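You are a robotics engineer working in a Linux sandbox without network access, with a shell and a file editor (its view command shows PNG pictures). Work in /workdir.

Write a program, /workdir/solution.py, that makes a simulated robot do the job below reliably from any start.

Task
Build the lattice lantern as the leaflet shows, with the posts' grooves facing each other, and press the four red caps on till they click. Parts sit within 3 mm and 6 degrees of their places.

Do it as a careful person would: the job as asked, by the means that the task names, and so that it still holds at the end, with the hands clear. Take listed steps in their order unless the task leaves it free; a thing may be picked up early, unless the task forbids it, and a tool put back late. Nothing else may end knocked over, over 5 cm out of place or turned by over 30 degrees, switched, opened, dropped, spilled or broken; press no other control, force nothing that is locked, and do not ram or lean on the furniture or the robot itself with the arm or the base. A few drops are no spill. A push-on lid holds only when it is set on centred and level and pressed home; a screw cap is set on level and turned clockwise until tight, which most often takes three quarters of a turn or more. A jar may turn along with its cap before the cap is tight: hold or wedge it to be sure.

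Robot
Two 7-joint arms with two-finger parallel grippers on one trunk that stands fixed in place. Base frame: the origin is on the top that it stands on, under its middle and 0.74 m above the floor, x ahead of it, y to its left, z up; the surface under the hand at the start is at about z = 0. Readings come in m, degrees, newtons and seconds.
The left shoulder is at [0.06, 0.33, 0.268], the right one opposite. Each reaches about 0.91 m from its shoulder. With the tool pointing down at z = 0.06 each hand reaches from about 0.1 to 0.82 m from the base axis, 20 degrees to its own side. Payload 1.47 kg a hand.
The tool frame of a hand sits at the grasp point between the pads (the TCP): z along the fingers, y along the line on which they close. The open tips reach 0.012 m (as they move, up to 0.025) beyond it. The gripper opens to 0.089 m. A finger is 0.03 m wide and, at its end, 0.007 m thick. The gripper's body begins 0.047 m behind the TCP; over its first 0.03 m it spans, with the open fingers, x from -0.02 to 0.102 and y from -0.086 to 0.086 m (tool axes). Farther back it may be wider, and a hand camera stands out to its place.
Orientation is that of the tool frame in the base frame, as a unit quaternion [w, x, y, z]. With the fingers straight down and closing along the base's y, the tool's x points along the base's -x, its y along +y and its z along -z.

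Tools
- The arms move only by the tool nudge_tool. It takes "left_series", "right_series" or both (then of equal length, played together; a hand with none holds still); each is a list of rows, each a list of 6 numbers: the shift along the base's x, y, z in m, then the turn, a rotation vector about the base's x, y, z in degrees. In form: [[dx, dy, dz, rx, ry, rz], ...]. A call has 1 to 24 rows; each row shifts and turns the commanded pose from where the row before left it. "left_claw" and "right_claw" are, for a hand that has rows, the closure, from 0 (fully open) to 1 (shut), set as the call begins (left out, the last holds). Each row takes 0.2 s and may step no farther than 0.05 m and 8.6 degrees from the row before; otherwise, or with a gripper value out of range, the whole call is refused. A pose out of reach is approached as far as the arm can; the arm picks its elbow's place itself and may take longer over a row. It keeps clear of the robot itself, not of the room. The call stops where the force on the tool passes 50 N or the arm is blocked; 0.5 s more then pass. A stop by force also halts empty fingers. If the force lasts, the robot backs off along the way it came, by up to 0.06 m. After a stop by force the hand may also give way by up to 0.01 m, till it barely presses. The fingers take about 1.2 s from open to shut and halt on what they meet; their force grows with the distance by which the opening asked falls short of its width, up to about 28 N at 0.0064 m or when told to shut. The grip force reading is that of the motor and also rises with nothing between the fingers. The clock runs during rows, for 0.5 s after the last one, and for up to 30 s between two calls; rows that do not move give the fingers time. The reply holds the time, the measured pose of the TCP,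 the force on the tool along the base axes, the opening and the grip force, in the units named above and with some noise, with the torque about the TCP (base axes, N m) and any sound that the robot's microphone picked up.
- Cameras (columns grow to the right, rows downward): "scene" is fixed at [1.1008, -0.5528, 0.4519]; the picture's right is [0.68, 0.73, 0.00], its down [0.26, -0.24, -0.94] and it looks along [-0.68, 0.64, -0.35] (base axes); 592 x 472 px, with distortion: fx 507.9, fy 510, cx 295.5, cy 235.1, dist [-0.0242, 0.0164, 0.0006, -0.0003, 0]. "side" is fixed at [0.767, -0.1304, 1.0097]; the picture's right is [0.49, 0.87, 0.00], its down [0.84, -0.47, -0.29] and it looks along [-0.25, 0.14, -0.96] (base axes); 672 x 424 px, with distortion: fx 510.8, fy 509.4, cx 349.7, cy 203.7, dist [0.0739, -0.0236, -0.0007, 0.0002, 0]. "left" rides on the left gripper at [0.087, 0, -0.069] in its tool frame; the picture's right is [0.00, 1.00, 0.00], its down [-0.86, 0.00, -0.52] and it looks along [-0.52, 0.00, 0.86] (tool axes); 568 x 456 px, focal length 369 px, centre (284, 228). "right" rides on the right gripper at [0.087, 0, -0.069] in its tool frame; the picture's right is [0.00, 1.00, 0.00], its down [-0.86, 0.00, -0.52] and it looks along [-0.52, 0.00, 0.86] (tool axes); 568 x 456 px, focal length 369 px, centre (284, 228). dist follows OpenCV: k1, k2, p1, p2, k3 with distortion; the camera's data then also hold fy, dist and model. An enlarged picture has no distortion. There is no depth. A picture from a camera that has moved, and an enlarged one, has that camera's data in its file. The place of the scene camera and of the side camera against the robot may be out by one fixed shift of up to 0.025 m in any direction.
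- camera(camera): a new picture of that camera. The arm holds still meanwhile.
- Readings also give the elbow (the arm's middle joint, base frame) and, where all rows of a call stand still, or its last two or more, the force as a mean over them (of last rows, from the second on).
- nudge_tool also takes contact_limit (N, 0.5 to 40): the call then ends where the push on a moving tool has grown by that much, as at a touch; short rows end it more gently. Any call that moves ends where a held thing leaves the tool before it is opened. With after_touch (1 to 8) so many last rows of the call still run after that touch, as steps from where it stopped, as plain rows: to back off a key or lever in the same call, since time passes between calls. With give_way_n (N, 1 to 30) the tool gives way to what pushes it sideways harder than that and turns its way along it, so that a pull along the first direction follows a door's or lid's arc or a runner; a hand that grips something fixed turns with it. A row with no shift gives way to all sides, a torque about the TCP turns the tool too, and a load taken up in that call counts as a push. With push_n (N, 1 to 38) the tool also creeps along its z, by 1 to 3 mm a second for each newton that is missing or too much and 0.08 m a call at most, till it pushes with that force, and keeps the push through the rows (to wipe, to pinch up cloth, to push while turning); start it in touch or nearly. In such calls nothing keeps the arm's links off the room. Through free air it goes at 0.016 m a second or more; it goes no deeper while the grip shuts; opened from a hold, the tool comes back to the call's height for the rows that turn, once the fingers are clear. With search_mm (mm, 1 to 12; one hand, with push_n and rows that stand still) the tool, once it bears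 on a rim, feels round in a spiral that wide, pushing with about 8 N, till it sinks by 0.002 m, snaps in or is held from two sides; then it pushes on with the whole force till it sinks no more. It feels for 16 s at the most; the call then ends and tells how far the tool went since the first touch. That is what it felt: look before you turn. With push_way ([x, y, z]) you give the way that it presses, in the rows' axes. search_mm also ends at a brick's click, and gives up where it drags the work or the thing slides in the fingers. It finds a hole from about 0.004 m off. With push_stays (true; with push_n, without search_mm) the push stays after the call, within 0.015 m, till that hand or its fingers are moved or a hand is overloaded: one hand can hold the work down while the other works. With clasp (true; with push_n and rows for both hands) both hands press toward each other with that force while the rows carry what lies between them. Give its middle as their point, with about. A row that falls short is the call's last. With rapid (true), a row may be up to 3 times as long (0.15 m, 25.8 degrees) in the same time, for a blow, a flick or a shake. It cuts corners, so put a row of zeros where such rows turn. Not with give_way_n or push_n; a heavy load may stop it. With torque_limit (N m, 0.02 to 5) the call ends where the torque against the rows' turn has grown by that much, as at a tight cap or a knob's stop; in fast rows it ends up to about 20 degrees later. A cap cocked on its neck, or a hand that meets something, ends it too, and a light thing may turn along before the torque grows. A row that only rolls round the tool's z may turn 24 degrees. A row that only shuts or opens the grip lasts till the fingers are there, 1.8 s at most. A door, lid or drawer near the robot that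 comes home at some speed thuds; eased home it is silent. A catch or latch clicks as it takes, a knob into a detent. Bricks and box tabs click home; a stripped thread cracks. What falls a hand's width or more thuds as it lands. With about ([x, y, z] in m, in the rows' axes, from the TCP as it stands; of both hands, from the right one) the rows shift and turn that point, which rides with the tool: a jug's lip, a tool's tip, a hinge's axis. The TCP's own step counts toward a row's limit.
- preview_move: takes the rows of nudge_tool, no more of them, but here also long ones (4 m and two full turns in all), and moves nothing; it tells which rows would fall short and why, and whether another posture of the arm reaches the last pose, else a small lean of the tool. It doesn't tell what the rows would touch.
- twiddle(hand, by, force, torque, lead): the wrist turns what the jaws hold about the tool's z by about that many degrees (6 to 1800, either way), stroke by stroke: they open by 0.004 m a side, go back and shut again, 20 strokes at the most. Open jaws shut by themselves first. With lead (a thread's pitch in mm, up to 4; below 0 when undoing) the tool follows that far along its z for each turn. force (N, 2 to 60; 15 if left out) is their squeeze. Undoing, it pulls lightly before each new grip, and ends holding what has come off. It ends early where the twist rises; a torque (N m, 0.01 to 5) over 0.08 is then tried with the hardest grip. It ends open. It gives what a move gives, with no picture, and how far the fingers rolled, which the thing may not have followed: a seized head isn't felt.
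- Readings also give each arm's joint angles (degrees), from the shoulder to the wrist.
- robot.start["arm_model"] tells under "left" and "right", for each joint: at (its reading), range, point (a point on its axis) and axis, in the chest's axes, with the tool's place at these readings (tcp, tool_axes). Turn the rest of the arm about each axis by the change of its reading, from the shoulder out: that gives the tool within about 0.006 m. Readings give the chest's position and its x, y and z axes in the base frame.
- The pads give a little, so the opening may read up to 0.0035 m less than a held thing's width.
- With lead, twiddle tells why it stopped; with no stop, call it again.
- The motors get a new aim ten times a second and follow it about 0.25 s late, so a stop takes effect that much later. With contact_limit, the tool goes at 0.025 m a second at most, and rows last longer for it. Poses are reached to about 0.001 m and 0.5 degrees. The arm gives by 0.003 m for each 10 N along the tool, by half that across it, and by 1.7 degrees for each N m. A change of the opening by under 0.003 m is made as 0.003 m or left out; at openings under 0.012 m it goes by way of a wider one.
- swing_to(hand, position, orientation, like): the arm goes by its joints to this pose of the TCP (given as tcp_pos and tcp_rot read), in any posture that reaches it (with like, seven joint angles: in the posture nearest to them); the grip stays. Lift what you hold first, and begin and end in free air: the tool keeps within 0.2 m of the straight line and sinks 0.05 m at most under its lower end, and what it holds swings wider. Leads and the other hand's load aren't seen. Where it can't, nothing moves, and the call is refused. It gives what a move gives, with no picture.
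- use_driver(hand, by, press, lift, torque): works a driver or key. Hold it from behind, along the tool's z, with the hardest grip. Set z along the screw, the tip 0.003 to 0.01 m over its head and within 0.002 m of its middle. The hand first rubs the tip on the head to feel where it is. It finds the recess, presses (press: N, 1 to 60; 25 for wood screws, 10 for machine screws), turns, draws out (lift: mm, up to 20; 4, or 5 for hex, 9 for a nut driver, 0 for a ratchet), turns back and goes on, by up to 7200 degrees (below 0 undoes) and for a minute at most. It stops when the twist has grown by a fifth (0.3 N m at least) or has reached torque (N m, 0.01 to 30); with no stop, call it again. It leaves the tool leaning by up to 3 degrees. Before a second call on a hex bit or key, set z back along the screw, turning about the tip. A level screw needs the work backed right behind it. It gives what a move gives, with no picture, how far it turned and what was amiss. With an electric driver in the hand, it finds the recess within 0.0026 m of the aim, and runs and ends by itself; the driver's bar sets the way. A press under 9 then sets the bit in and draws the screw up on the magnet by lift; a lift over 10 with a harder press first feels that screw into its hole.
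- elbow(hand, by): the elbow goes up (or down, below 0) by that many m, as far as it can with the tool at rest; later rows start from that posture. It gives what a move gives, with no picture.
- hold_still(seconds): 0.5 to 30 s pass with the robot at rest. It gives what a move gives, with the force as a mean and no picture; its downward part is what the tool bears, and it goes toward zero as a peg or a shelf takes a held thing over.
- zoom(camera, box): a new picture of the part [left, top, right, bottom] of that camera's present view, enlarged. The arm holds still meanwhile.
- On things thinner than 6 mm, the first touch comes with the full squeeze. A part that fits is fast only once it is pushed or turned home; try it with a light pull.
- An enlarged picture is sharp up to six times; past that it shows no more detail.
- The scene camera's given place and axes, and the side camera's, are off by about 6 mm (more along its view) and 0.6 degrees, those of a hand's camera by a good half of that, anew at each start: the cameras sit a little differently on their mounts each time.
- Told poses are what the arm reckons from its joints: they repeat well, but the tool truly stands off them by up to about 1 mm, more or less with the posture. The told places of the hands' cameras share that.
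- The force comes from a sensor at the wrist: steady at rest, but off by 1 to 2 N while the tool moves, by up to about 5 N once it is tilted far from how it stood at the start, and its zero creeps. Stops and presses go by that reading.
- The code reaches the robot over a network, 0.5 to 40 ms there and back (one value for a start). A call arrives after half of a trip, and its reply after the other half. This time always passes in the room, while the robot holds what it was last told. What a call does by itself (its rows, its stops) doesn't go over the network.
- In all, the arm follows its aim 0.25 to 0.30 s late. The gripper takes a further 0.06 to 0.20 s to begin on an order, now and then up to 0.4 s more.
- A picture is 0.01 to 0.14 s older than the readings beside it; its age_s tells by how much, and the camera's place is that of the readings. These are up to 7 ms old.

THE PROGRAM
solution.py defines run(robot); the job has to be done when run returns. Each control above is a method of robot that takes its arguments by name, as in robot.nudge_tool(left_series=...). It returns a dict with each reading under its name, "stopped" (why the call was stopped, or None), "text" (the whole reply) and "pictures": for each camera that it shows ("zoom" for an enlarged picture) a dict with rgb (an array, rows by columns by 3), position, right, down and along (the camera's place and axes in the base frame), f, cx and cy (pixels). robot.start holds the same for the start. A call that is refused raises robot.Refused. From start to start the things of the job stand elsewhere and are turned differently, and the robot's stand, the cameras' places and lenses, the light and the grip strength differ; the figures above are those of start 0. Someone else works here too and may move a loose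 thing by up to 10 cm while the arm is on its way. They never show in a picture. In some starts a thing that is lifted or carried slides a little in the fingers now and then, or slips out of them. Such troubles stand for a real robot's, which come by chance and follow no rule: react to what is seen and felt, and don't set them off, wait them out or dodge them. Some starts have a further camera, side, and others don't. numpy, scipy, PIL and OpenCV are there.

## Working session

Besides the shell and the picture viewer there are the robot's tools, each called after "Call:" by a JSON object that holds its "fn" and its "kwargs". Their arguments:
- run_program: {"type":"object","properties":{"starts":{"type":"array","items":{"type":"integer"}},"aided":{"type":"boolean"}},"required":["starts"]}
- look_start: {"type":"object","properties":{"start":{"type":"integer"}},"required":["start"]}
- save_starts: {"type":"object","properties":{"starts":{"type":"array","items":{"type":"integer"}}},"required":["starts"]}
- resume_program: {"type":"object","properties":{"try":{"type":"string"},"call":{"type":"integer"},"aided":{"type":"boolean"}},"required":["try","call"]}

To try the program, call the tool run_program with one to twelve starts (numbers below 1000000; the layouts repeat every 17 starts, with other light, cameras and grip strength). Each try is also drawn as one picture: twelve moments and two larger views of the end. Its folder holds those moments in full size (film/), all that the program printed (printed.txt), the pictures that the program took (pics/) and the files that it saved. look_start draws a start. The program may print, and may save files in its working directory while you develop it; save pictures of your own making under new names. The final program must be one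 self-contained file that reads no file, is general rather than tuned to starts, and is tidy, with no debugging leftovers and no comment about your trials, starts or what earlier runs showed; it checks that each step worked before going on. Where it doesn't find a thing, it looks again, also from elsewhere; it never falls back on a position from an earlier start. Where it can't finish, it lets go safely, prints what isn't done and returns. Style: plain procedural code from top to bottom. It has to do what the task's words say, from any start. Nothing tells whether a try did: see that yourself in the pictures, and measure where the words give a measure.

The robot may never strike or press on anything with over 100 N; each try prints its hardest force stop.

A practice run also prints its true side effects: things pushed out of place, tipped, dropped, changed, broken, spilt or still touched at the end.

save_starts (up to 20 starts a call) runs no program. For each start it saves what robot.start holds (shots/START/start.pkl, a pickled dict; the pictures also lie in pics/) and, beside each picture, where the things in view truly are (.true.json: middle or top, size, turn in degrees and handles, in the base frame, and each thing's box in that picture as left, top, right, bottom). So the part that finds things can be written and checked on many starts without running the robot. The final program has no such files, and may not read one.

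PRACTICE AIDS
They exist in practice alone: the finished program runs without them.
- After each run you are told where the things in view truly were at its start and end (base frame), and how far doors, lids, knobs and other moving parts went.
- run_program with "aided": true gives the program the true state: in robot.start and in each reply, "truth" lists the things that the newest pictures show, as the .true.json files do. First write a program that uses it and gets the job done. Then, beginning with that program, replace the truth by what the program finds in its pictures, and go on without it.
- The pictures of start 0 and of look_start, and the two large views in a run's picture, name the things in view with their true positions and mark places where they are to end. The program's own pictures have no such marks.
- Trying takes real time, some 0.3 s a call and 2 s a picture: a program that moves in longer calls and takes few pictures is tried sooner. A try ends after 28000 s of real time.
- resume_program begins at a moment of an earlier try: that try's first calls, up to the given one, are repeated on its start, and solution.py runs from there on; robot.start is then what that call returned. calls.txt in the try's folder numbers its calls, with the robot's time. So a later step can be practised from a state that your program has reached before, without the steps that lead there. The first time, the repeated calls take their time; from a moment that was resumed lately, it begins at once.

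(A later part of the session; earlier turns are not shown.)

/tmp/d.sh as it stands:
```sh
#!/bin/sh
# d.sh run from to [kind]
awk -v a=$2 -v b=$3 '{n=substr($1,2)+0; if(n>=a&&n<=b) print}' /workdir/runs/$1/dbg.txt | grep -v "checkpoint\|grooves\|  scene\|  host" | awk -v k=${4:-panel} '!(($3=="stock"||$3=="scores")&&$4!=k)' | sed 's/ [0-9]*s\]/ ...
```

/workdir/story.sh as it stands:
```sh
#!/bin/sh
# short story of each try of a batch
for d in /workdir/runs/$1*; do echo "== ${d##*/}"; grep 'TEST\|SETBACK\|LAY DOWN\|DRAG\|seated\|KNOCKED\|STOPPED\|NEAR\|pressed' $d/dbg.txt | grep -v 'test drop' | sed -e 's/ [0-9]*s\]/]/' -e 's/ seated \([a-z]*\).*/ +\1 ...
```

```bash
cd /workdir && ./story.sh 026 100
```

```text
== 026_start68
[123] +cup [174] +candle [228] +post [280] +post [335] +post [387] +post [407] TEST DROP panel (444 119 186|0 -0 89) [411] left [493] +panel [552] +panel [624] +panel [678] +panel [739] +rail [757] TEST DROP rail (285 277 100|-1 -9 0) [761] left [852] +rail [906] +rail [924] TEST DROP rail (260 235 181|-5 120 123) [928] left [1020] +rail [1041] TEST DROP frame (416 -136 209|-0 0 107) [1045] left [1139] the frame did not go in [1190] the frame did not go in [1232] +frame [1242] p [1251] +frame [1259] p [1268] +frame [1276] p [1285] +frame [1285] the frame does not sit right [1353] the frame did not go in [1404] the frame did not go in [1455] the frame did not go in [1509] the frame did not go in [1565] +frame [1617] +cap [1628] p [1683] +cap [1694] p [1715] TEST DROP cap (561 56 329|32 -94 3) [1719] left [1764] LAY DOWN (350 -130 22|100 -41 100) 0.0 [1829] +cap [1840] p [1859] LAY DOWN (350 -130 22|100 -41 100) 0.0 [1891] TEST DROP cap (344 -43 259|-25 3 -56) [1895] left [1933] no cap can be gripped where it lies [1969] no cap can be gripped where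 it lies [1998] no cap is seen [2032] no cap can be gripped where it lies [2069] no cap can be gripped where it lies [2098] no cap is seen [2132] no cap can be gripped where it lies [2169] no cap can be gripped where it lies [2198] no cap is seen [2224] TEST FAILED cap [2243] TEST DROP roof (612 -20 145|0 0 57) [2247] left [2325] +roof 
== 026_start70
[125] +cup [177] +candle [229] +post [283] +post [336] +post [343] the post lies otherwise than it seemed [395] +post [458] +panel [476] TEST DROP panel (440 145 164|-0 -1 90) [480] left [540] the panel has slid in the fingers [557] the panel has slid in the fingers [609] the panel did not go in [660] the panel did not go in [709] +panel [764] +panel [834] the panel did not go in [876] +panel [894] the rail has moved [904] the rail lies otherwise than it seemed [925] TEST DROP rail (485 113 223|2 -1 -11) [929] left [963] DRAG left (487 149 55|149 -3 -0) [ 0 20  0.] [-46  20   0.] 7.9451 [1036] +rail [1090] +rail [1090] DRAG left (483 146 56|-11 -171 45) [0 0 0.] [58  0  0.] 21.2281 [1099] the rail is not felt where it was seen [1136] DRAG left (492 147 42|148 -19 -5) [ 0 40  0.] [-20  40   0.] 7.2442 [1153] DRAG left (491 145 41|-21 -169 45) [ 0 60  0.] [-22  60   0.] 7.5187 [1170] DRAG left (491 146 43|148 -20 -5) [ 0 60  0.] [-6 60  0.] 7.4166 [1185] DRAG left (488 147 41|-22 -168 45) [ 0 40  0.] [-16  40   0.] 7.6665 [1201] DRAG right (477 143 42|145 39 10) [0 0 0.] [42  0  0.] 7.8981 [1240] TEST DROP rail (400 155 208|-1 -0 132) [1244] left [1325] +rail [1343] LAY DOWN (511 118 19|16 120 118) 0.0 [1369] LAY DOWN (488 213 18|41 -100 -100) 0.0 [1396] LAY DOWN (486 211 20|41 -100 -100) 0.0 [1424] LAY DOWN (461 230 18|0 127 127) 0.0 [1450] LAY DOWN (459 231 18|-1 -125 -128) 0.0 [1477] LAY DOWN (551 -159 18|69 -69 -69) 0.0 [1507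] LAY DOWN (551 -162 18|68 -69 -69) 0.0 [1534] LAY DOWN (568 -112 18|84 -35 -35) 0.0 [1561] LAY DOWN (568 -113 19|84 -35 -35) 0.0 [1588] LAY DOWN (588 -186 18|41 -100 -100) 0.0 [1615] LAY DOWN (587 -185 19|42 -100 -99) 0.0 [1642] LAY DOWN (331 220 18|69 69 69) 0.0 [1671] LAY DOWN (331 220 19|69 69 69) 0.0 [1698] LAY DOWN (588 73 18|41 -100 -100) 0.0 [1728] LAY DOWN (588 72 19|41 -100 -100) 0.0 
== 026_start72
[123] +cup [173] +candle [229] +post [281] +post [333] +post [384] +post [442] +panel [462] TEST DROP panel (464 289 166|1 -2 62) [466] left [501] DRAG right (385 201 61|-179 6 0) [0 0 0.] [74  0  0.] 8.8441 [579] +panel [635] +panel [651] the fingers met something beside the panel [668] the fingers met something beside the panel [705] the panel has slid in the fingers [745] +panel [764] the rail is not where it was [799] DRAG left (627 219 35|-119 118 -15) [0 0 0.] [12  0  0.] 8.5833 [813] DRAG left (650 219 37|-128 126 0) [  0 -20   0.] [  2 -20   0.] 8.6807 [836] the rail lies otherwise than it seemed [911] +rail [932] TEST DROP rail (477 16 258|0 -0 90) [936] left [974] p [983] +rail [1013] TEST DROP rail (387 10 250|64 -12 -139) [1017] left [1105] +rail [1143] the rail has slid in the fingers [1144] LAY DOWN (548 -164 18|69 -69 -69) 0.002 [1224] the rail did not go in [1275] the rail did not go in [1326] the rail did not go in [1377] the rail did not go in [1428] the rail did not go in [1429] LAY DOWN (551 -151 18|41 100 100) 0.0 [1512] the rail did not go in [1563] the rail did not go in [1578] the rail has slid in the fingers [1579] LAY DOWN (551 -151 18|41 100 100) 0.002 [1643] +rail [1664] TEST DROP frame (427 1 284|0 0 171) [1668] left [1702] no frame can be gripped where it lies [1780] +frame [1800] TEST DROP cap (556 342 91|93 -44 90) [1804] left [1838]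 DRAG left (562 331 58|-159 82 0) [0 0 0.] [30  0  0.] 5.2816 [1854] DRAG left (570 337 58|91 154 -0) [  0 -40   0.] [-10 -40   0.] 6.0201 [1869] the cap is not where it was [1902] DRAG left (562 334 58|74 163 -0) [ 0 40  0.] [-26  40   0.] 6.5069 [1907] STOPPED nudge_tool stopped in row 8 (left hand): the force on the tool passed its limit at 50 [1935] the fingers met something beside the cap [1951] the fingers met something beside the cap [1962] DRAG left (538 311 54|43 -169 -22) [  0 -60   0.] [  0 -60   0.] 6.7239 [1982] the cap is not where it was [2062] +cap [2072] p [2092] TEST DROP cap (497 197 148|47 -37 88) [2096] left [2198] +cap [2209] p [2229] LAY DOWN (328 -134 22|100 -41 100) 0.0 [2294] +cap [2305] p [2325] LAY DOWN (348 -134 22|35 -84 35) 0.0 [2389] +cap [2400] p [2420] TEST DROP roof (618 -50 162|0 -0 12) [2424] left [2504] +roof 
== 026_start81
[124] +cup [174] +candle [239] +post [290] +post [341] +post [395] +post [463] +panel [518] +panel [576] +panel [594] TEST DROP panel (570 145 177|-0 0 -14) [598] left [639] the fingers met something beside the panel [662] the fingers met something beside the panel [662] DRAG left (537 230 59|-179 2 0) [0 0 0.] [-39  39   0 ] 9.1965 [677] DRAG left (535 233 58|-123 131 0) [0 0 0.] [-36  36   0 ] 9.4759 [707] the fingers met something beside the panel [707] DRAG right (515 234 51|113 106 28) [0 0 0.] [-35  35   0 ] 9.6676 [739] the fingers met something beside the panel [758] the fingers met something beside the panel [758] DRAG left (526 242 54|131 122 -0) [-14 -14   0 ] [-35   7   0 ] 9.7565 [845] the panel did not go in [896] the panel did not go in [947] the panel did not go in [998] the panel did not go in [998] TEST FAILED panel 
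```

```bash
cd /workdir && /tmp/d.sh 026_start70 1240 1480 rail 230
```

```text
[1240] TEST DROP rail (400.8 155.2 208.4|-1.01 -0.72 132.35)
[1241] SOUND heard thud
[1243] SETBACK test drop
[1244] SETBACK the rail has left the fingers
[1271] lantern ('(0.1 0.3 1.2|0.00 0.00 -0.08)', 0.84) ('(0.1 0.3 1.2|0.00 0.00 -0.08)', 0.83)
[1271]    scores rail [(1.85, 0), (1.8, 0.05), (1.78, 0.05), (1.72, 0), (1.71, 0)]
[1271] stock rail 2 of 2 (512.0 118.9 20.4|15.60 121.41 117.43) (407.8 161.3 21.9|49.73 109.46 91.76)
[1271] FETCH rail right seat 0 cost 16.5565 hold (0.0 -10.0 24.0|-90.00 0.00 0.00) open 0.044
[1279]    scores rail [(1.91, 0), (1.86, 0.05), (1.61, 0.1), (1.56, 0)]
[1279] measured rail (407.8 161.3 21.9|49.73 109.46 91.76) -> (407.7 163.3 19.3|43.29 99.34 99.43) 
[1284] last look 0.5041 0.9461
[1287] gripped 0.0201 off [ 0.  -0.2  0.   0.  -0.1  0.2] [-0.5, 0.4, 0.6]
[1289] DELIVER rail seat 0 rise 0.012 q [  7.  10.   0. 141.  95.  87. 119.]
[1302] lantern ('(-0.4 -0.2 -0.5|-0.00 -0.00 0.30)', 0.85) ('(-0.4 -0.2 -0.6|-0.00 -0.00 0.30)', 0.86)
[1302] seat rail sights [24.4 27.7 26. ] moved [1.3 0.5 0.3] 0.1816 base 
[1306] hold rail ('(-0.2 0.0 -0.2|0.20 0.14 -0.01)', 1.66, 0.86) ('(-0.2 0.1 -0.2|0.71 0.13 -0.11)', 1.56, 0.88) (-0.0 0.1 0.0|0.33 -0.01 -0.08) 0.8844 
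[1312] feel (0, 0) off [ 0.1 -0.  -0.2  0.3 -0.2 -0.1] sunk 6.2235 force [ 0.1 -0.3  0.1] [-11.   2.   1.]
[1314] push 5 short -0.4899 force [-0.1 -0.3  0.1]
[1324] lantern ('(-0.2 0.8 -0.3|-0.00 -0.00 0.11)', 0.72) ('(-0.2 0.8 -0.4|0.00 -0.00 0.11)', 0.73)
[1325] seated rail [1.5 0.5 0.3] 1.5175 [(1.82, 0.95, 0), (1.62, 0.94, 0.2), (0.75, 0.31, 0.05)] 
[1325] FETCH rail left seat None cost 21.9685 hold (-23.2 10.0 30.2|15.70 -119.27 119.27) open 0.044
[1333]    scores rail [(1.84, 0), (1.79, 0.05), (1.16, 0), (1.07, 0.1)]
[1333] measured rail (512.0 118.9 20.4|15.60 121.41 117.43) -> (511.4 118.0 19.2|16.08 120.12 118.47) 
[1338] last look 0.7102 0.951
[1341] gripped 0.0201 off [-0.3 -0.7  0.2 -0.   0.4 -0.2] [0.1, 0.1, -0.2]
[1343] LAY DOWN (511.4 118.0 19.2|16.08 120.12 118.47) 0.0
[1347] hold rail ('(0.9 0.8 -2.4|0.24 0.41 0.74)', 1.69, 0.86) ('(1.0 0.9 -2.4|0.47 0.44 0.76)', 1.58, 0.87) (0.1 0.1 -0.1|0.25 0.04 0.03) 0.8662 
[1351] FETCH rail left seat None cost 24.4094 hold (-23.2 10.0 30.2|15.70 -119.27 119.27) open 0.044
[1359]    scores rail [(1.88, 0), (1.83, 0.05), (1.16, 0), (1.06, 0.1)]
[1359] measured rail (511.4 118.0 19.2|16.08 120.12 118.47) -> (509.6 119.2 18.9|15.27 121.02 118.89) 
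[1364] last look 0.8118 0.9458
[1367] gripped 0.0201 off [-0.4 -0.2  0.2 -0.2  0.3 -0.1] [-0.1, 0.2, 0.0]
[1369] LAY DOWN (488.2 213.6 18.4|41.77 -100.84 -100.84) 0.0
[1373] hold rail ('(1.5 0.2 -3.7|-0.09 0.85 0.11)', 1.55, 0.84) ('(1.7 0.4 -3.8|-0.02 0.92 0.31)', 1.43, 0.85) (0.1 0.1 -0.2|0.00 0.06 0.12) 0.8462 
[1377] FETCH rail left seat None cost 20.3357 hold (0.0 -10.0 20.6|-90.00 0.00 0.00) open 0.044
[1386]    scores rail [(1.87, 0), (1.81, 0.05), (1.14, 0), (1.04, 0.1)]
[1386] measured rail (488.2 213.6 18.4|41.77 -100.84 -100.84) -> (486.8 211.6 20.0|41.78 -100.40 -100.78) 
[1391] last look 0.0488 0.95
[1394] gripped 0.0201 off [-0.7  0.1  0.1  0.2  0.1 -0.3] [0.2, -0.5, 0.1]
[1396] LAY DOWN (486.8 211.6 20.0|41.78 -100.40 -100.78) 0.0
[1400] hold rail ('(0.8 0.4 -0.3|-0.20 0.33 -0.50)', 1.67, 0.81) ('(0.8 0.4 -0.3|-0.34 0.34 -0.49)', 1.58, 0.85) (0.0 0.0 -0.0|-0.08 0.01 -0.08) 0.8 
[1404] FETCH rail left seat None cost 20.9337 hold (-24.0 10.0 20.6|0.00 -127.28 127.28) open 0.044
[1414]    scores rail [(1.77, 0), (1.74, 0.05), (1.18, 0), (1.08, 0.1)]
[1414] measured rail (486.8 211.6 20.0|41.78 -100.40 -100.78) -> (487.6 211.9 19.2|41.12 -100.90 -101.06) 
[1419] last look 0.7444 0.865
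[1422] gripped 0.0201 off [-0.1  0.2  0.2 -0.1  0.3 -0. ] [0.1, -0.7, 0.2]
[1424] LAY DOWN (461.2 230.7 18.4|0.00 127.28 127.28) 0.0
[1428] hold rail ('(1.1 -0.1 -2.2|-0.22 0.76 -0.22)', 1.55, 0.75) ('(1.1 -0.1 -2.3|-0.39 0.83 -0.33)', 1.42, 0.74) (0.1 -0.1 -0.1|-0.13 0.05 -0.10) 0.7407 
[1432] FETCH rail left seat None cost 20.4056 hold (0.0 10.0 20.6|0.00 -127.28 127.28) open 0.044
[1440]    scores rail [(1.81, 0), (1.75, 0.05), (1.16, 0), (1.06, 0.1)]
[1440] measured rail (461.2 230.7 18.4|0.00 127.28 127.28) -> (459.3 231.0 18.5|-1.32 -125.79 -128.73) 
[1445] last look 1.0203 0.8797
[1448] gripped 0.0201 off [-0.3 -0.3 -0.4  0.1  0.  -0.1] [0.3, -0.3, 0.3]
[1450] LAY DOWN (459.3 231.0 18.5|-1.32 -125.79 -128.73) 0.0
[1454] hold rail ('(0.2 -0.1 -1.1|-0.09 0.96 0.24)', 1.67, 0.82) ('(0.4 0.1 -1.4|-2.00 1.27 -0.45)', 1.58, 0.85) (-0.0 -0.1 0.0|-0.04 -0.00 0.09) 0.8278 
[1458] FETCH rail right seat None cost 21.7294 hold (-24.0 -10.0 20.6|-90.00 0.00 0.00) open 0.044
[1467]    scores rail [(1.89, 0), (1.83, 0.05), (1.21, 0), (1.09, 0.1)]
[1467] measured rail (459.3 231.0 18.5|-1.32 -125.79 -128.73) -> (458.9 232.3 18.4|0.24 125.85 127.59) 
[1472] last look 1.0002 0.954
[1475] gripped 0.0201 off [-0.   0.1  0.2 -0.1  0.1  0. ] [-0.7, 0.6, 0.2]
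[1477] LAY DOWN (551.2 -159.3 18.4|69.28 -69.28 -69.28) 0.0
```

```bash
cd /workdir && /tmp/d.sh 026_start81 760 900 panel 250; /tmp/d.sh 026_start70 480 712 panel 250 | grep -v "scores\|lantern"
```

```text
[764] touched [ -0.8  -0.4  -2.6   5.6 162.  349.2]
[765] leg [  11.7   12.8   -2.6 -234.5  251.2  -58.5] [0.7, 3.0, 7.9]
[766] leg [ 35.4  -6.9   2.8 -72.6 245.6 -58.5] [0.4, -0.4, -0.9]
[775]    scores panel [(1.74, 0.1), (1.74, 0.1), (1.73, 0.1), (1.73, 0.1)]
[775] measured panel (443.0 251.5 18.7|58.23 64.63 64.31) -> (506.5 192.1 32.5|-1.05 128.19 108.92) 
[775] FETCH panel left seat 2 cost 24.0308 hold (74.5 0.0 91.2|-0.00 -150.00 -0.00) open 0.026
[783]    scores panel [(1.91, 0), (0.92, 0.4), (0.89, 0.3)]
[783] measured panel (506.5 192.1 32.5|-1.05 128.19 108.92) -> (505.9 192.5 33.6|-0.96 128.68 108.57) 
[788] last look 0.6138 0.9681
[791] gripped 0.0164 off [-0.4 -0.4 -1.7 -0.1 -1.1  0.2] [0.1, -0.3, 4.6]
[793] DELIVER panel seat 2 rise 0.01 q [-31.  28.   0.  63.   8. 119.  16.]
[805] lantern ('(-0.6 -0.5 -0.5|-0.00 -0.00 -0.02)', 0.8) ('(-0.8 -0.7 -0.5|-0.00 -0.00 -0.24)', 0.8)
[805] seat panel sights [5.5 5.  4.6] moved [-1.8 -0.   0.2] -0.2975 base 
[809] hold panel ('(-0.7 0.0 -1.0|-0.43 -1.99 0.09)', 1.73, 0.97) ('(-0.7 -0.0 -1.1|-0.42 -2.06 0.09)', 1.61, 0.97) (-0.0 -0.0 -0.1|0.00 -0.06 0.00) 0.9703 
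[815] feel (0, 0) off [-0.2  0.1 -0.  -0.  -0.2 -0. ] sunk -1.2554 force [ 0.1 -0.2  0.2] [21. 15. -3.]
[822] feel (0, 1) off [-0.6 -0.3 -0.4 -0.  -0.2 -0. ] sunk -1.1812 force [0.  0.1 0. ] [19. 17. -2.]
[829] feel (0, -1) off [ 0.4  0.4 -0.1  0.1  0.5  0. ] sunk -0.9652 force [0.  0.5 0.2] [17. 13. -2.]
[836] feel (1, 0) off [ 0.   0.4 -0.5  0.   0.3  0. ] sunk -0.8418 force [-0.1  0.3  1.1] [16.  9. -2.]
[843] feel (-1, 0) off [ 0.8  0.3 -0.   0.2 -0.3  0. ] sunk -0.8417 force [-0.1 -0.2  0.1] [24. 18. -3.]
[845] SETBACK the panel did not go in
[846] DELIVER panel seat 2 rise 0.012 q [-31.  25.   0.  67.   7. 115.  16.]
[856] lantern ('(0.9 -0.1 1.1|0.00 0.00 -0.21)', 0.83) ('(0.9 -0.2 1.1|0.00 0.00 -0.23)', 0.82)
[856] seat panel sights [5.5 4.6] moved [-1.8 -0.1  0.3] -0.2909 base 
[860] hold panel ('(-0.5 -0.1 -0.8|0.40 0.10 0.09)', 1.71, 0.97) ('(-0.3 -0.1 -1.6|0.35 -0.44 0.01)', 1.57, 0.96) (-0.0 -0.0 -0.0|0.02 -0.02 0.00) 0.97 
[866] feel (0, 0) off [ 1.2  0.   0.  -0.2 -0.   0. ] sunk -0.3534 force [-0.5 -0.2  0.6] [25. 13. -6.]
[873] feel (1, 1) off [-0.4 -0.7 -0.   0.2  0.1  0.1] sunk 0.1181 force [0.4 0.6 0.5] [21. 18.  0.]
[880] feel (-1, -1) off [ 0.   0.   0.3  0.4 -0.4  0.2] sunk 0.0338 force [ 0.1 -0.2  0.7] [22. 16. -2.]
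[887] feel (1, -1) off [-0.4 -0.2 -0.1 -0.4 -0.2 -0.2] sunk -0.1871 force [ 0.  -0.2  0.2] [25. 18. -2.]
[894] feel (-1, 1) off [-0.5 -0.7 -0.4  0.2  0.  -0.2] sunk -0.0302 force [-0.3 -0.3  0.4] [30. 22. -4.]
[896] SETBACK the panel did not go in
[897] DELIVER panel seat 2 rise 0.004 q [-31.  25.   0.  66.   7. 116.  16.]
[480] SETBACK the panel has left the fingers
[506] stock panel 3 of 3 (393.1 326.9 16.8|3.00 0.13 89.47) (347.7 324.3 15.4|0.19 0.12 89.91) (441.0 141.9 31.5|81.86 -62.06 -85.60)
[506] FETCH panel left seat 3 cost 9.575 hold (48.5 0.0 106.2|-0.00 -150.00 -0.00) open 0.026
[514] measured panel (441.0 141.9 31.5|81.86 -62.06 -85.60) -> (440.8 141.9 30.9|81.81 -62.51 -85.13) 
[519] last look 0.4915 0.9769
[522] gripped 0.0148 off [-0.1 -0.1 -1.8  0.7  0.   0.5] [-1.4, 1.4, 5.1]
[524] DELIVER panel seat 3 rise 0.004 q [-56.  14.   0.  83.  17. 107.  36.]
[536] seat panel sights [5.3 4.9] moved [0.8 0.2 0.7] -0.0242 base 
[540] hold panel ('(1.2 -1.7 0.6|-9.10 1.08 4.49)', 1.18, 0.76) ('(-5.1 -2.8 12.6|-0.17 8.73 11.51)', 1.04, 0.58) (0.1 -0.0 0.0|-0.01 0.01 -0.01) 0.7734 
[540] SETBACK the panel has slid in the fingers
[541] DELIVER panel seat 3 rise 0.004 q [ -29.  -16.    0.  124.  -34.   69. -109.]
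[553] seat panel sights [8.9 7.9 0. ] moved [0.8 0.2 0.7] -0.0252 base 
[557] hold panel ('(0.3 0.1 6.4|0.52 0.95 -0.14)', 1.81, 0.96) ('(0.8 0.3 6.5|0.61 0.52 -0.10)', 1.69, 0.96) (0.6 0.1 0.2|0.09 -0.43 0.04) 0.956 
[557] SETBACK the panel has slid in the fingers
[558] DELIVER panel seat 3 rise 0.0 q [-60.  11.   0.  88.  24. 104.  28.]
[569] seat panel sights [8.6 6.1 2. ] moved [0.8 0.2 0.6] -0.0382 base 
[573] hold panel ('(1.8 0.5 -2.5|0.79 -0.01 -0.36)', 1.67, 0.94) ('(2.1 0.5 -2.6|0.81 -0.19 -0.32)', 1.56, 0.95) (0.0 0.0 -0.0|0.02 -0.02 -0.01) 0.9448 
[579] feel (0, 0) off [ 0.8 -0.2 -0.5  0.3 -0.2 -0.1] sunk -0.4731 force [0.  0.1 0.5] [6. 2. 0.]
[586] feel (0, 2) off [-0.   0.2  0.5  0.3 -0.2 -0.1] sunk -0.5121 force [-0.2  0.   0.6] [5. 3. 1.]
[593] feel (0, -2) off [-0.3  0.5  0.3 -0.   0.3  0. ] sunk -0.629 force [ 0.2 -0.1  0.5] [6. 4. 2.]
[600] feel (2, 0) off [-0.5  0.5  0.2  0.1 -0.3 -0.1] sunk -0.6326 force [-0.1 -0.2  0.8] [7. 3. 1.]
[607] feel (-2, 0) off [-0.3 -0.8 -0.1  0.1 -0.3 -0.1] sunk -0.5172 force [0.1 0.1 0.6] [7. 0. 0.]
[609] SETBACK the panel did not go in
[610] DELIVER panel seat 3 rise 0.0 q [-60.  11.   0.  88.  23. 104.  29.]
[620] seat panel sights [8.7 6.5 4.5] moved [0.8 0.3 0.6] -0.0275 base 
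[624] hold panel ('(0.4 0.9 0.3|3.32 -0.21 -1.66)', 1.71, 0.97) ('(0.3 1.0 0.3|3.35 -0.12 -1.72)', 1.58, 0.97) (0.1 0.1 -0.0|0.06 -0.02 -0.02) 0.9738 
[630] feel (0, 0) off [-0.2  0.1 -0.6 -0.1  0.2 -0. ] sunk -0.4372 force [-0.1 -0.2  0.9] [ 6.  0. -1.]
[637] feel (0, 1) off [ 0.   0.2 -0.2 -0.1  0.2 -0. ] sunk -0.4416 force [-0.3  0.2  0.5] [ 5.  1. -1.]
[644] feel (0, -1) off [ 0.1  0.2  0.3 -0.1  0.2 -0. ] sunk -0.4304 force [0.3 0.  0.4] [10.  5.  1.]
[651] feel (1, 0) off [ 0.2  0.1  0.4  0.1  0.2 -0.2] sunk -0.4346 force [0.  0.2 0. ] [10.  0. -2.]
[658] feel (-1, 0) off [-0.3 -0.7  0.3 -0.   0.3 -0.2] sunk -0.4864 force [ 0.  -0.1  0.6] [7. 1. 0.]
[660] SETBACK the panel did not go in
[661] DELIVER panel seat 3 rise 0.0 q [-58.  12.   0.  86.  21. 106.  32.]
[671] seat panel sights [7.4 6.1 5.4] moved [0.8 0.3 0.6] -0.0154 base 
[675] hold panel ('(-0.0 0.3 -0.7|1.10 -0.17 -0.65)', 1.72, 0.97) ('(-0.3 0.4 -0.6|1.11 0.01 -0.69)', 1.6, 0.97) (0.1 0.0 -0.0|0.02 -0.05 -0.00) 0.9767 
[681] feel (0, 0) off [-0.2  0.1 -0.4 -0.3 -0.1  0.4] sunk 2.6638 force [-0.3 -0.7  0.5] [3. 1. 0.]
[688] feel (1, 1) off [ 0.  -0.8  0.2  0.2  0.5  0.3] sunk 3.0225 force [-0.2 -0.5  0.7] [ 1.  0. -1.]
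[691] push 5 short 92.1712 force [-0.2 -3.1  1.5]
[693] push 15 short 80.2558 force [-0.9 -3.6  3.7]
[698] push 30 short -2.1386 force [-2.5 -0.8  2. ]
[709] seated panel [0.4 0.  0.3] 0.6484 [(1.38, 0.95, 0), (1.18, 0.95, 0.2), (0.9, 0.65, 0.05)] 
[709] FETCH panel left seat 0 cost 11.2053 hold (22.3 0.0 83.6|-0.00 -165.00 -0.00) open 0.03
```

```bash
cd /workdir && cat /tmp/pic.py | head -40; awk '{n=substr($1,2)+0; if(n>=793&&n<=1000) print}' runs/026_start81/dbg.txt | grep "host\|scene\|hold\|feel" | cut -c1-200 | head -50; python /tmp/pic.py 026_start81 805 809
```

```text
# pic.py run call[:fit-index] ... : pictures with the best fit made at each call
exec(open('/workdir/logv.py').read())
L=open_log(sys.argv[1]); ims=[]
pics=[c[0] for c in L['calls'] if c[1] in('camera','zoom')]
for a in sys.argv[2:]:
    if a[0]=='p':
        n=max(k for k in pics if k<=int(a[1:])); im=cv2.imread(picfile(n)); cv2.putText(im,str(n),(5,25),0,.8,(255,255,255),2); ims.append(im); continue
    n=int(a.rstrip('abc')); F=fits_at(n); f=max(F,key=lambda f:f['result'][1]); S=show(f)
    for i,im in enumerate(S):
        if a[-1] in 'abc' and 'abc'[i:i+1]!=a[-1]: continue
        cv2.putText(im,'%d %.2f'%(n,f['result'][1]),(5,25),0,.8,(255,255,255),2); ims.append(im)
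ims=[cv2.resize(i,(480,385),interpolation=cv2.INTER_AREA) for i in ims]; c=3 if len(ims)>4 else 2
ims+=[0*ims[0]]*(-len(ims)%c)
cv2.imwrite('/workdir/v/a.png',np.vstack([np.hstack(ims[i:i+c]) for i in range(0,len(ims),c)]))
[805 1182s]   host post (-0.1 0.1 -0.0|-0.13 0.21 -0.89) 0.8745 total (-1.8 0.3 -0.5|-0.09 -0.65 -0.97) 
[805 1182s]   host post (0.0 0.0 0.0|0.00 0.00 0.00) 0.0 total (-1.8 -0.4 0.9|0.12 -0.91 0.25) 
[809 1185s]   scene (0.9 0.2 0.3|0.00 0.00 -0.00) 0.8191
[809 1185s] hold panel ('(-0.7 0.0 -1.0|-0.43 -1.99 0.09)', 1.73, 0.97) ('(-0.7 -0.0 -1.1|-0.42 -2.06 0.09)', 1.61, 0.97) (-0.0 -0.0 -0.1|0.00 -0.06 0.00) 0.9703 
[815 1194s] feel (0, 0) off [-0.2  0.1 -0.  -0.  -0.2 -0. ] sunk -1.2554 force [ 0.1 -0.2  0.2] [21. 15. -3.]
[822 1201s] feel (0, 1) off [-0.6 -0.3 -0.4 -0.  -0.2 -0. ] sunk -1.1812 force [0.  0.1 0. ] [19. 17. -2.]
[829 1208s] feel (0, -1) off [ 0.4  0.4 -0.1  0.1  0.5  0. ] sunk -0.9652 force [0.  0.5 0.2] [17. 13. -2.]
[836 1216s] feel (1, 0) off [ 0.   0.4 -0.5  0.   0.3  0. ] sunk -0.8418 force [-0.1  0.3  1.1] [16.  9. -2.]
[843 1223s] feel (-1, 0) off [ 0.8  0.3 -0.   0.2 -0.3  0. ] sunk -0.8417 force [-0.1 -0.2  0.1] [24. 18. -3.]
[856 1234s]   host post (0.1 -0.1 0.1|0.09 0.07 0.78) 0.8163 total (-1.7 0.2 -0.3|-0.00 -0.58 -0.19) 
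[856 1234s]   host post (0.0 0.0 0.0|0.00 0.00 0.00) 0.0 total (-1.8 -0.4 0.9|0.12 -0.91 0.25) 
[860 1237s]   scene (0.8 -0.5 -0.9|0.00 0.00 0.00) 0.8404
[860 1237s] hold panel ('(-0.5 -0.1 -0.8|0.40 0.10 0.09)', 1.71, 0.97) ('(-0.3 -0.1 -1.6|0.35 -0.44 0.01)', 1.57, 0.96) (-0.0 -0.0 -0.0|0.02 -0.02 0.00) 0.97 
[866 1246s] feel (0, 0) off [ 1.2  0.   0.  -0.2 -0.   0. ] sunk -0.3534 force [-0.5 -0.2  0.6] [25. 13. -6.]
[873 1253s] feel (1, 1) off [-0.4 -0.7 -0.   0.2  0.1  0.1] sunk 0.1181 force [0.4 0.6 0.5] [21. 18.  0.]
[880 1261s] feel (-1, -1) off [ 0.   0.   0.3  0.4 -0.4  0.2] sunk 0.0338 force [ 0.1 -0.2  0.7] [22. 16. -2.]
[887 1268s] feel (1, -1) off [-0.4 -0.2 -0.1 -0.4 -0.2 -0.2] sunk -0.1871 force [ 0.  -0.2  0.2] [25. 18. -2.]
[894 1276s] feel (-1, 1) off [-0.5 -0.7 -0.4  0.2  0.  -0.2] sunk -0.0302 force [-0.3 -0.3  0.4] [30. 22. -4.]
[907 1287s]   host post (-0.0 0.0 0.1|0.09 0.10 -0.02) 0.8672 total (-1.7 0.2 -0.3|0.09 -0.49 -0.20) 
[907 1287s]   host post (0.0 0.0 0.0|0.00 0.00 0.00) 0.0 total (-1.8 -0.3 0.9|0.12 -0.91 0.25) 
[911 1290s]   scene (0.9 -0.5 -0.3|0.00 0.00 0.00) 0.8438
[911 1290s] hold panel ('(0.6 0.2 0.3|0.05 0.22 -0.21)', 1.73, 0.97) ('(0.6 0.2 0.3|0.04 0.25 -0.19)', 1.61, 0.97) (0.1 -0.0 0.0|-0.01 0.04 0.01) 0.9739 
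[917 1300s] feel (0, 0) off [ 0.4  0.4 -0.6  0.1 -0.2  0.1] sunk -0.2736 force [ 0.1 -0.1  1.2] [20. 13. -2.]
[924 1307s] feel (0, 2) off [ 0.1 -0.4 -0.9  0.2  0.1  0.1] sunk -0.1585 force [0.1 0.2 0.3] [22. 18. -2.]
[931 1314s] feel (0, -2) off [-0.   0.  -0.3 -0.  -0.1 -0.1] sunk -0.2855 force [-0.4  0.2  1.2] [20. 12. -3.]
[938 1322s] feel (2, 0) off [ 0.6 -0.1  0.3  0.  -0.   0.3] sunk -0.5581 force [0.1 0.  1.1] [26. 14. -5.]
[945 1329s] feel (-2, 0) off [-0.6 -0.5 -0.1 -0.  -0.1 -0.1] sunk -0.3019 force [-0.1  0.1  0.1] [24. 14. -4.]
[958 1340s]   host post (0.1 -0.1 0.1|0.03 0.03 0.14) 0.8798 total (-1.6 0.1 -0.1|0.12 -0.46 -0.07) 
[958 1340s]   host post (0.0 0.0 0.0|0.00 0.00 0.00) 0.0 total (-1.8 -0.4 0.9|0.12 -0.91 0.25) 
[962 1343s]   scene (0.7 -0.7 -1.1|0.00 0.00 0.00) 0.8526
[962 1343s] hold panel ('(-0.4 -0.2 -0.8|0.14 0.17 0.13)', 1.73, 0.97) ('(-0.6 -0.2 -0.9|-0.08 0.49 0.02)', 1.61, 0.98) (-0.0 -0.0 -0.0|0.01 -0.01 0.00) 0.9811 
[968 1353s] feel (0, 0) off [ 0.7  0.9  0.4 -0.1  0.   0.2] sunk -0.0597 force [-0.2  0.2  1.4] [19.  9. -5.]
[975 1360s] feel (0, 1) off [-0.   0.2 -0.3 -0.1  0.  -0.3] sunk 0.1843 force [-0.3  0.  -0.1] [28. 12. -5.]
[982 1368s] feel (0, -1) off [-0.   0.  -0.1  0.1  0.2 -0.3] sunk 0.2743 force [ 0.  -0.3  0.4] [29. 15. -5.]
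[989 1375s] feel (1, 0) off [ 0.4 -0.2 -0.1  0.3  0.1 -0.1] sunk -0.207 force [0.  0.1 0.6] [22. 16. -1.]
[996 1382s] feel (-1, 0) off [-0.2 -0.1  0.3 -0.  -0.4 -0.1] sunk -0.1358 force [-0.3  0.   0.7] [23. 11. -4.]
```

```bash
cd /workdir && python /tmp/pic.py 026_start81 805b 805c 962 && awk '{n=substr($1,2)+0; if(n>=395&&n<=594) print}' runs/026_start81/dbg.txt | grep "host\|feel\|DELIVER" | cut -c1-160
```

```text
[412 525s] DELIVER panel seat 3 rise 0.0 q [-32. -10.   0. 116.  -0.  74. 104.]
[425 538s]   host post (0.2 0.1 -1.1|0.07 -0.01 -0.09) 0.9691 total (-1.7 0.2 -0.6|0.04 -0.86 -0.08) 
[425 538s]   host post (-0.2 -0.2 -0.0|0.17 -0.16 0.46) 0.8925 total (-1.8 0.0 -1.3|-0.08 -0.71 1.38) 
[435 550s] feel (0, 0) off [ 0.  -0.4 -0.8  0.3 -0.1 -0.3] sunk -1.6424 force [-0.1 -0.2  0.8] [17.  8.  0.]
[442 560s] feel (0, 1) off [ 0.2 -0.1 -0.6  0.3 -0.1  0.2] sunk 6.9528 force [0.3 0.1 0.1] [ 6. 11.  0.]
[480 604s] DELIVER panel seat 1 rise 0.0 q [-34.  11.   0.  92.  -0.  78. 101.]
[491 615s]   host post (-0.0 -0.0 0.2|0.04 0.04 0.25) 0.8805 total (-1.8 0.2 0.7|-0.03 -0.71 0.70) 
[491 615s]   host post (-0.2 -0.3 -0.7|0.06 -0.05 -0.63) 0.88 total (-1.8 -0.4 0.9|0.12 -0.91 0.25) 
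[501 629s] feel (0, 0) off [-0.4 -0.6  0.5  0.2  0.2 -0. ] sunk 6.9283 force [-0.4  0.   0.1] [11.  0.  0.]
[537 672s] DELIVER panel seat 0 rise 0.0 q [-40.  -2.   0. 107.  -1.  75.   5.]
[549 685s]   host post (0.0 -0.1 0.0|-0.04 0.03 -0.51) 0.8588 total (-1.7 0.0 0.6|-0.08 -0.67 0.18) 
[549 685s]   host post (-0.5 0.3 -0.1|0.05 0.03 -1.18) 0.8682 total (-2.1 0.4 -1.4|-0.04 -0.68 0.20) 
[559 700s] feel (0, 0) off [-0.1 -0.1 -0.5  0.2 -0.1  0.1] sunk 7.5256 force [-0.4  0.2 -0.1] [15. -1.  0.]
[593 740s] DELIVER panel seat 2 rise 0.0 q [-27.   3.   0. 102.  -0.  76.  18.]
```

View /workdir/v/a.png

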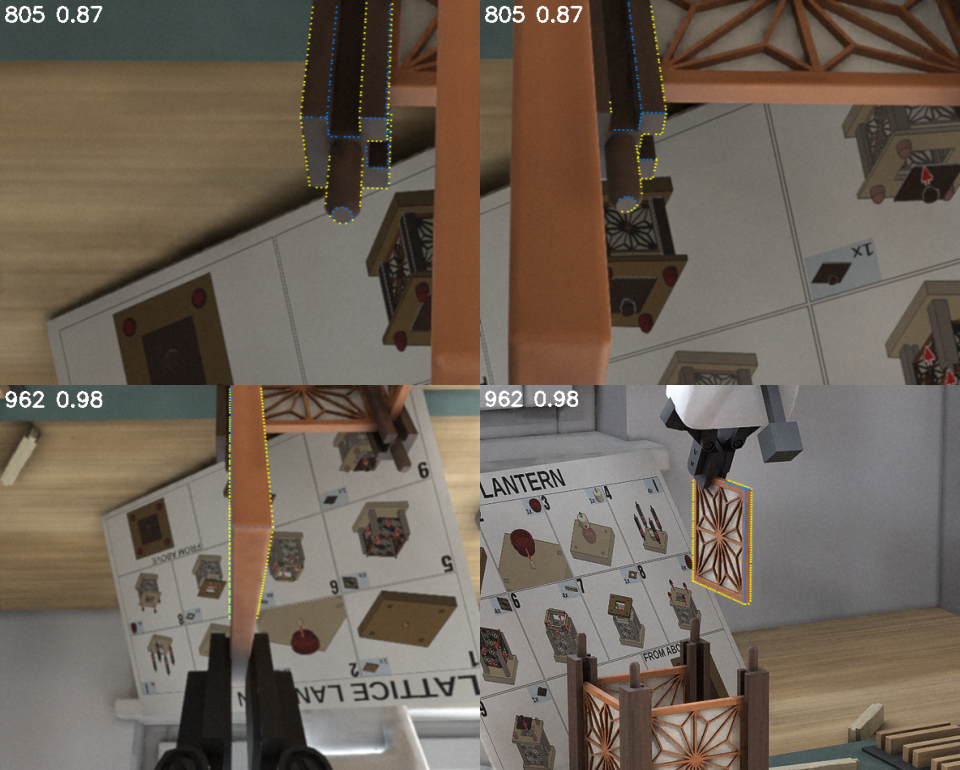

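```bash
cd /workdir && awk '{n=substr($1,2)+0; if(n>=1105&&n<=1645) print}' runs/026_start72/dbg.txt | grep "host\|hold\|feel (0, 0\|DELIVER\|FETCH\|gripped\|push\|seated" | sed 's/ [0-9]*s\]/]/' | cut -c1-150 | head -70
```

```text
[1105] seated rail [-0.4  1.4 -0.3] 0.5955 [(1.68, 0.83, 0), (1.52, 0.86, 0.2), (0.43, 0.2, 0.05)] 
[1105] FETCH rail right seat 0 cost 19.8075 hold (0.0 10.0 24.0|0.00 -127.28 127.28) open 0.027
[1123] gripped 0.0212 off [ 0.1 -0.5  0.   0.2 -0.2  0.1] [-0.1, 0.0, 0.2]
[1125] DELIVER rail seat 0 rise 0.012 q [  3.   9.   0. 142.  93.  89. -61.]
[1139]   host post (-0.4 0.0 0.2|0.07 -0.09 0.02) 0.875 total (-0.5 0.4 -0.3|-0.09 0.00 -0.90) 
[1139]   host post (0.3 -0.9 0.1|0.04 -0.13 0.68) 0.9219 total (0.2 -0.9 0.7|-0.09 -0.07 0.46) 
[1143] hold rail ('(0.2 -2.6 0.5|-14.94 -0.15 0.02)', 1.37, 0.83) ('(0.9 -0.7 -1.0|-0.07 -0.03 0.17)', 1.19, 0.48) (0.3 -0.5 -0.4|0.21 0.65 0.60) 0.77
[1150] hold rail ('(-1.0 0.9 1.9|-1.07 -1.79 -1.82)', 1.7, 0.88) ('(-1.0 0.9 1.9|-1.08 -1.81 -1.82)', 1.69, 0.86) (-0.0 0.0 -0.0|-0.08 -0.01 -0.02) 0.
[1154] FETCH rail right seat 0 cost 16.7962 hold (24.0 -10.0 20.6|-90.00 0.00 0.00) open 0.044
[1171] gripped 0.0199 off [-0.2 -0.4 -0.2 -0.   0.  -0.1] [-0.1, 0.1, 0.3]
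[1173] DELIVER rail seat 0 rise 0.012 q [  4.  12.   0. 138.  93.  88. 120.]
[1184]   host post (-0.0 -2.1 0.8|-0.01 -0.24 -0.54) 0.9521 total (-0.5 -1.6 0.6|-0.10 -0.24 -1.44) 
[1184]   host post (0.2 0.3 -0.2|0.12 0.05 -0.62) 0.9455 total (0.4 -0.6 0.5|0.03 -0.02 -0.16) 
[1188] hold rail ('(-0.4 -0.3 1.7|0.05 -2.01 -0.41)', 1.62, 0.79) ('(-0.3 -0.3 1.8|0.08 -2.18 -0.41)', 1.56, 0.85) (0.0 -0.0 0.0|0.02 -0.08 0.01) 0.79
[1194] feel (0, 0) off [-0.2  0.1  0.1 -0.  -0.3  0.1] sunk 1.3611 force [0.5 0.2 3.1] [-19.  21.  -7.]
[1225] DELIVER rail seat 0 rise 0.012 q [  3.  13.   0. 137.  91.  89. 121.]
[1235]   host post (-0.0 0.1 0.0|0.11 -0.09 1.53) 0.9614 total (-0.5 -1.6 0.6|0.02 -0.33 0.09) 
[1235]   host post (0.1 0.2 -0.1|-0.00 0.00 -0.20) 0.9281 total (0.5 -0.4 0.4|0.02 -0.01 -0.37) 
[1239] hold rail ('(-0.0 -0.0 0.0|-0.10 -0.04 0.07)', 1.63, 0.76) ('(-0.0 -0.0 0.0|-0.27 -0.04 0.05)', 1.53, 0.79) (0.0 -0.0 -0.0|-0.10 0.01 -0.00) 0.
[1245] feel (0, 0) off [ 0.3 -0.2 -0.4  0.3 -0.1  0.1] sunk 0.8706 force [-0.1 -0.4  2.2] [-13.  20.  -2.]
[1276] DELIVER rail seat 0 rise 0.012 q [  3.  13.   0. 137.  91.  89. 121.]
[1286]   host post (-0.0 0.3 -0.1|-0.06 -0.05 0.30) 0.9479 total (-0.5 -1.2 0.5|-0.04 -0.38 0.39) 
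[1286]   host post (-0.0 0.1 -0.0|-0.17 -0.08 -0.03) 0.9294 total (0.5 -0.3 0.4|-0.15 -0.09 -0.39) 
[1290] hold rail ('(-0.2 -0.2 0.0|-0.02 -0.02 0.25)', 1.67, 0.8) ('(0.2 -0.0 0.4|-0.46 0.07 -0.06)', 1.56, 0.81) (0.4 0.2 0.4|-0.15 -0.09 -0.27) 0.880
[1296] feel (0, 0) off [-0.  -0.   0.3 -0.  -0.5  0.2] sunk 0.6437 force [0.3 0.3 0. ] [-18.   5.  -1.]
[1327] DELIVER rail seat 0 rise 0.012 q [  3.  13.   0. 136.  91.  89. 121.]
[1337]   host post (0.0 -0.8 0.3|0.09 0.02 -0.28) 0.932 total (-0.5 -2.0 0.8|0.05 -0.36 0.11) 
[1337]   host post (0.2 0.2 -0.1|0.05 0.02 0.23) 0.9279 total (0.7 -0.1 0.3|-0.10 -0.07 -0.17) 
[1341] hold rail ('(-0.0 0.0 -0.1|-0.02 -0.49 -0.08)', 1.67, 0.78) ('(0.0 -0.6 0.3|-0.10 -1.49 0.95)', 1.6, 0.82) (-0.0 -0.0 -0.0|-0.03 0.05 0.01) 0.7
[1347] feel (0, 0) off [-0.1 -0.1 -0.8  0.   0.2 -0.3] sunk 0.9749 force [-0.3  0.3 -0.2] [-16.   4.  -7.]
[1378] DELIVER rail seat 0 rise 0.012 q [  3.  13.   0. 136.  91.  89. 121.]
[1388]   host post (0.0 0.2 -0.2|0.09 0.04 -0.51) 0.899 total (-0.5 -1.8 0.6|0.14 -0.32 -0.40) 
[1388]   host post (0.0 0.0 0.0|0.16 0.09 -0.04) 0.8925 total (0.7 -0.1 0.3|0.06 0.02 -0.21) 
[1392] hold rail ('(-0.5 -0.2 -0.0|0.05 0.52 0.31)', 1.64, 0.77) ('(0.1 -0.2 0.6|-0.23 1.70 0.29)', 1.61, 0.83) (-0.0 -0.0 -0.0|0.02 0.02 0.02) 0.7826
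[1398] feel (0, 0) off [-0.5  0.4 -0.1 -0.   0.2  0.2] sunk 0.4033 force [0.  0.  1.5] [-22.  11.  -8.]
[1435] hold rail ('(1.0 0.5 -0.4|-0.00 3.75 -0.09)', 1.62, 0.71) ('(1.0 0.5 -0.3|-0.09 3.88 -0.14)', 1.53, 0.75) (0.0 0.1 0.0|0.04 0.12 -0.06) 0.7393 
[1439] FETCH rail right seat 0 cost 16.1475 hold (23.2 -10.0 30.2|-89.44 -11.77 -11.77) open 0.044
[1455] gripped 0.0199 off [-0.2  0.1  0.1  0.4 -0.2 -0.4] [-0.4, 0.7, 0.8]
[1457] DELIVER rail seat 0 rise 0.012 q [  3.  22.   0. 124.  80.  97. 124.]
[1472]   host post (0.0 -0.4 0.2|0.03 0.00 0.58) 0.8632 total (-0.4 -2.2 0.8|0.17 -0.32 0.18) 
[1472]   host post (-0.4 -0.3 0.2|-0.10 0.02 -0.03) 0.947 total (0.3 -0.4 0.5|-0.04 0.04 -0.24) 
[1476] hold rail ('(-0.6 -0.5 3.2|0.09 -0.35 0.06)', 1.7, 0.82) ('(-0.6 -0.6 3.2|-0.27 -0.34 0.03)', 1.61, 0.85) (-0.0 -0.1 0.0|-0.11 -0.01 0.01) 0.80
[1482] feel (0, 0) off [0.5 0.5 0.1 0.1 0.1 0.2] sunk 0.3707 force [0.  0.  1.2] [-27.   0.   1.]
[1513] DELIVER rail seat 0 rise 0.01 q [  2.  22.   0. 123.  79.  97. 124.]
[1523]   host post (-0.1 0.6 -0.2|-0.05 -0.03 -0.22) 0.9485 total (-0.5 -1.7 0.6|0.12 -0.35 -0.03) 
[1523]   host post (-0.2 -0.2 0.0|0.00 -0.01 0.00) 0.8328 total (0.1 -0.6 0.6|-0.04 0.02 -0.24) 
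[1527] hold rail ('(-0.1 -0.0 0.1|-0.20 0.16 -0.14)', 1.7, 0.83) ('(-0.1 -0.1 0.1|-0.71 0.20 -0.26)', 1.58, 0.83) (-0.0 -0.0 0.0|-0.16 0.01 -0.04) 0.8
[1533] feel (0, 0) off [ 0.   0.   0.2  0.  -0.2  0.3] sunk 0.3302 force [-0.2 -0.5  0.4] [-15.  -2.  -1.]
[1564] DELIVER rail seat 0 rise 0.01 q [  2.  22.   0. 123.  79.  97. 124.]
[1574]   host post (0.1 -0.3 0.1|-0.04 0.19 -0.20) 0.9454 total (-0.5 -2.0 0.7|0.08 -0.16 -0.23) 
[1574]   host post (0.0 0.1 0.1|0.04 0.10 -0.08) 0.9443 total (0.2 -0.5 0.6|-0.00 0.12 -0.32) 
[1578] hold rail ('(2.7 0.2 -2.6|0.38 -5.37 -0.10)', 1.65, 0.91) ('(0.0 -0.1 -0.1|-0.07 -0.06 0.03)', 1.64, 0.77) (-0.0 0.0 0.0|0.05 0.02 0.00) 0.9038
[1585] hold rail ('(-0.8 0.3 -3.2|-0.09 3.23 0.18)', 1.67, 0.76) ('(-2.7 0.4 0.6|-0.08 7.76 0.09)', 1.57, 0.77) (-0.0 0.0 -0.0|-0.04 0.12 -0.03) 0.760
[1589] FETCH rail right seat 0 cost 17.3179 hold (0.0 10.0 24.0|15.70 -119.27 119.27) open 0.044
[1606] gripped 0.0199 off [-0.3  0.   0.   0.3  0.3 -0.2] [-0.3, 0.7, 0.4]
[1608] DELIVER rail seat 0 rise 0.012 q [  3.  18.   0. 129.  80.  97. -58.]
[1620]   host post (0.4 1.8 -0.5|-0.01 -0.08 -0.31) 0.9452 total (-0.1 -0.2 0.2|0.07 -0.25 -0.54) 
[1620]   host post (-0.6 0.4 -0.3|0.19 0.11 0.86) 0.8744 total (-0.4 -0.1 0.3|0.18 0.24 0.54) 
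[1624] hold rail ('(-1.1 -0.4 0.5|0.31 -0.33 0.18)', 1.47, 0.7) ('(-0.2 -0.3 0.6|0.03 -1.18 0.03)', 1.44, 0.8) (-0.0 -0.1 0.0|0.18 -0.02 0.11) 0.7027 
[1630] feel (0, 0) off [-0.4 -0.3  0.1 -0.  -0.1 -0.2] sunk 6.4607 force [-0.5  0.1 -0.3] [-17.   0.   0.]
[1632] push 5 short -0.4284 force [-0.5  0.  -0.2]
[1643] seated rail [ 0.   0.2 -0. ] 1.1263 [(1.27, 0.98, 0), (1.06, 0.98, 0.2), (0.49, 0.29, 0.05)] 
[1643] FETCH frame left seat 0 cost 0.3394 hold (0.0 -55.0 25.6|-0.00 -180.00 -0.00) open 0.066
```

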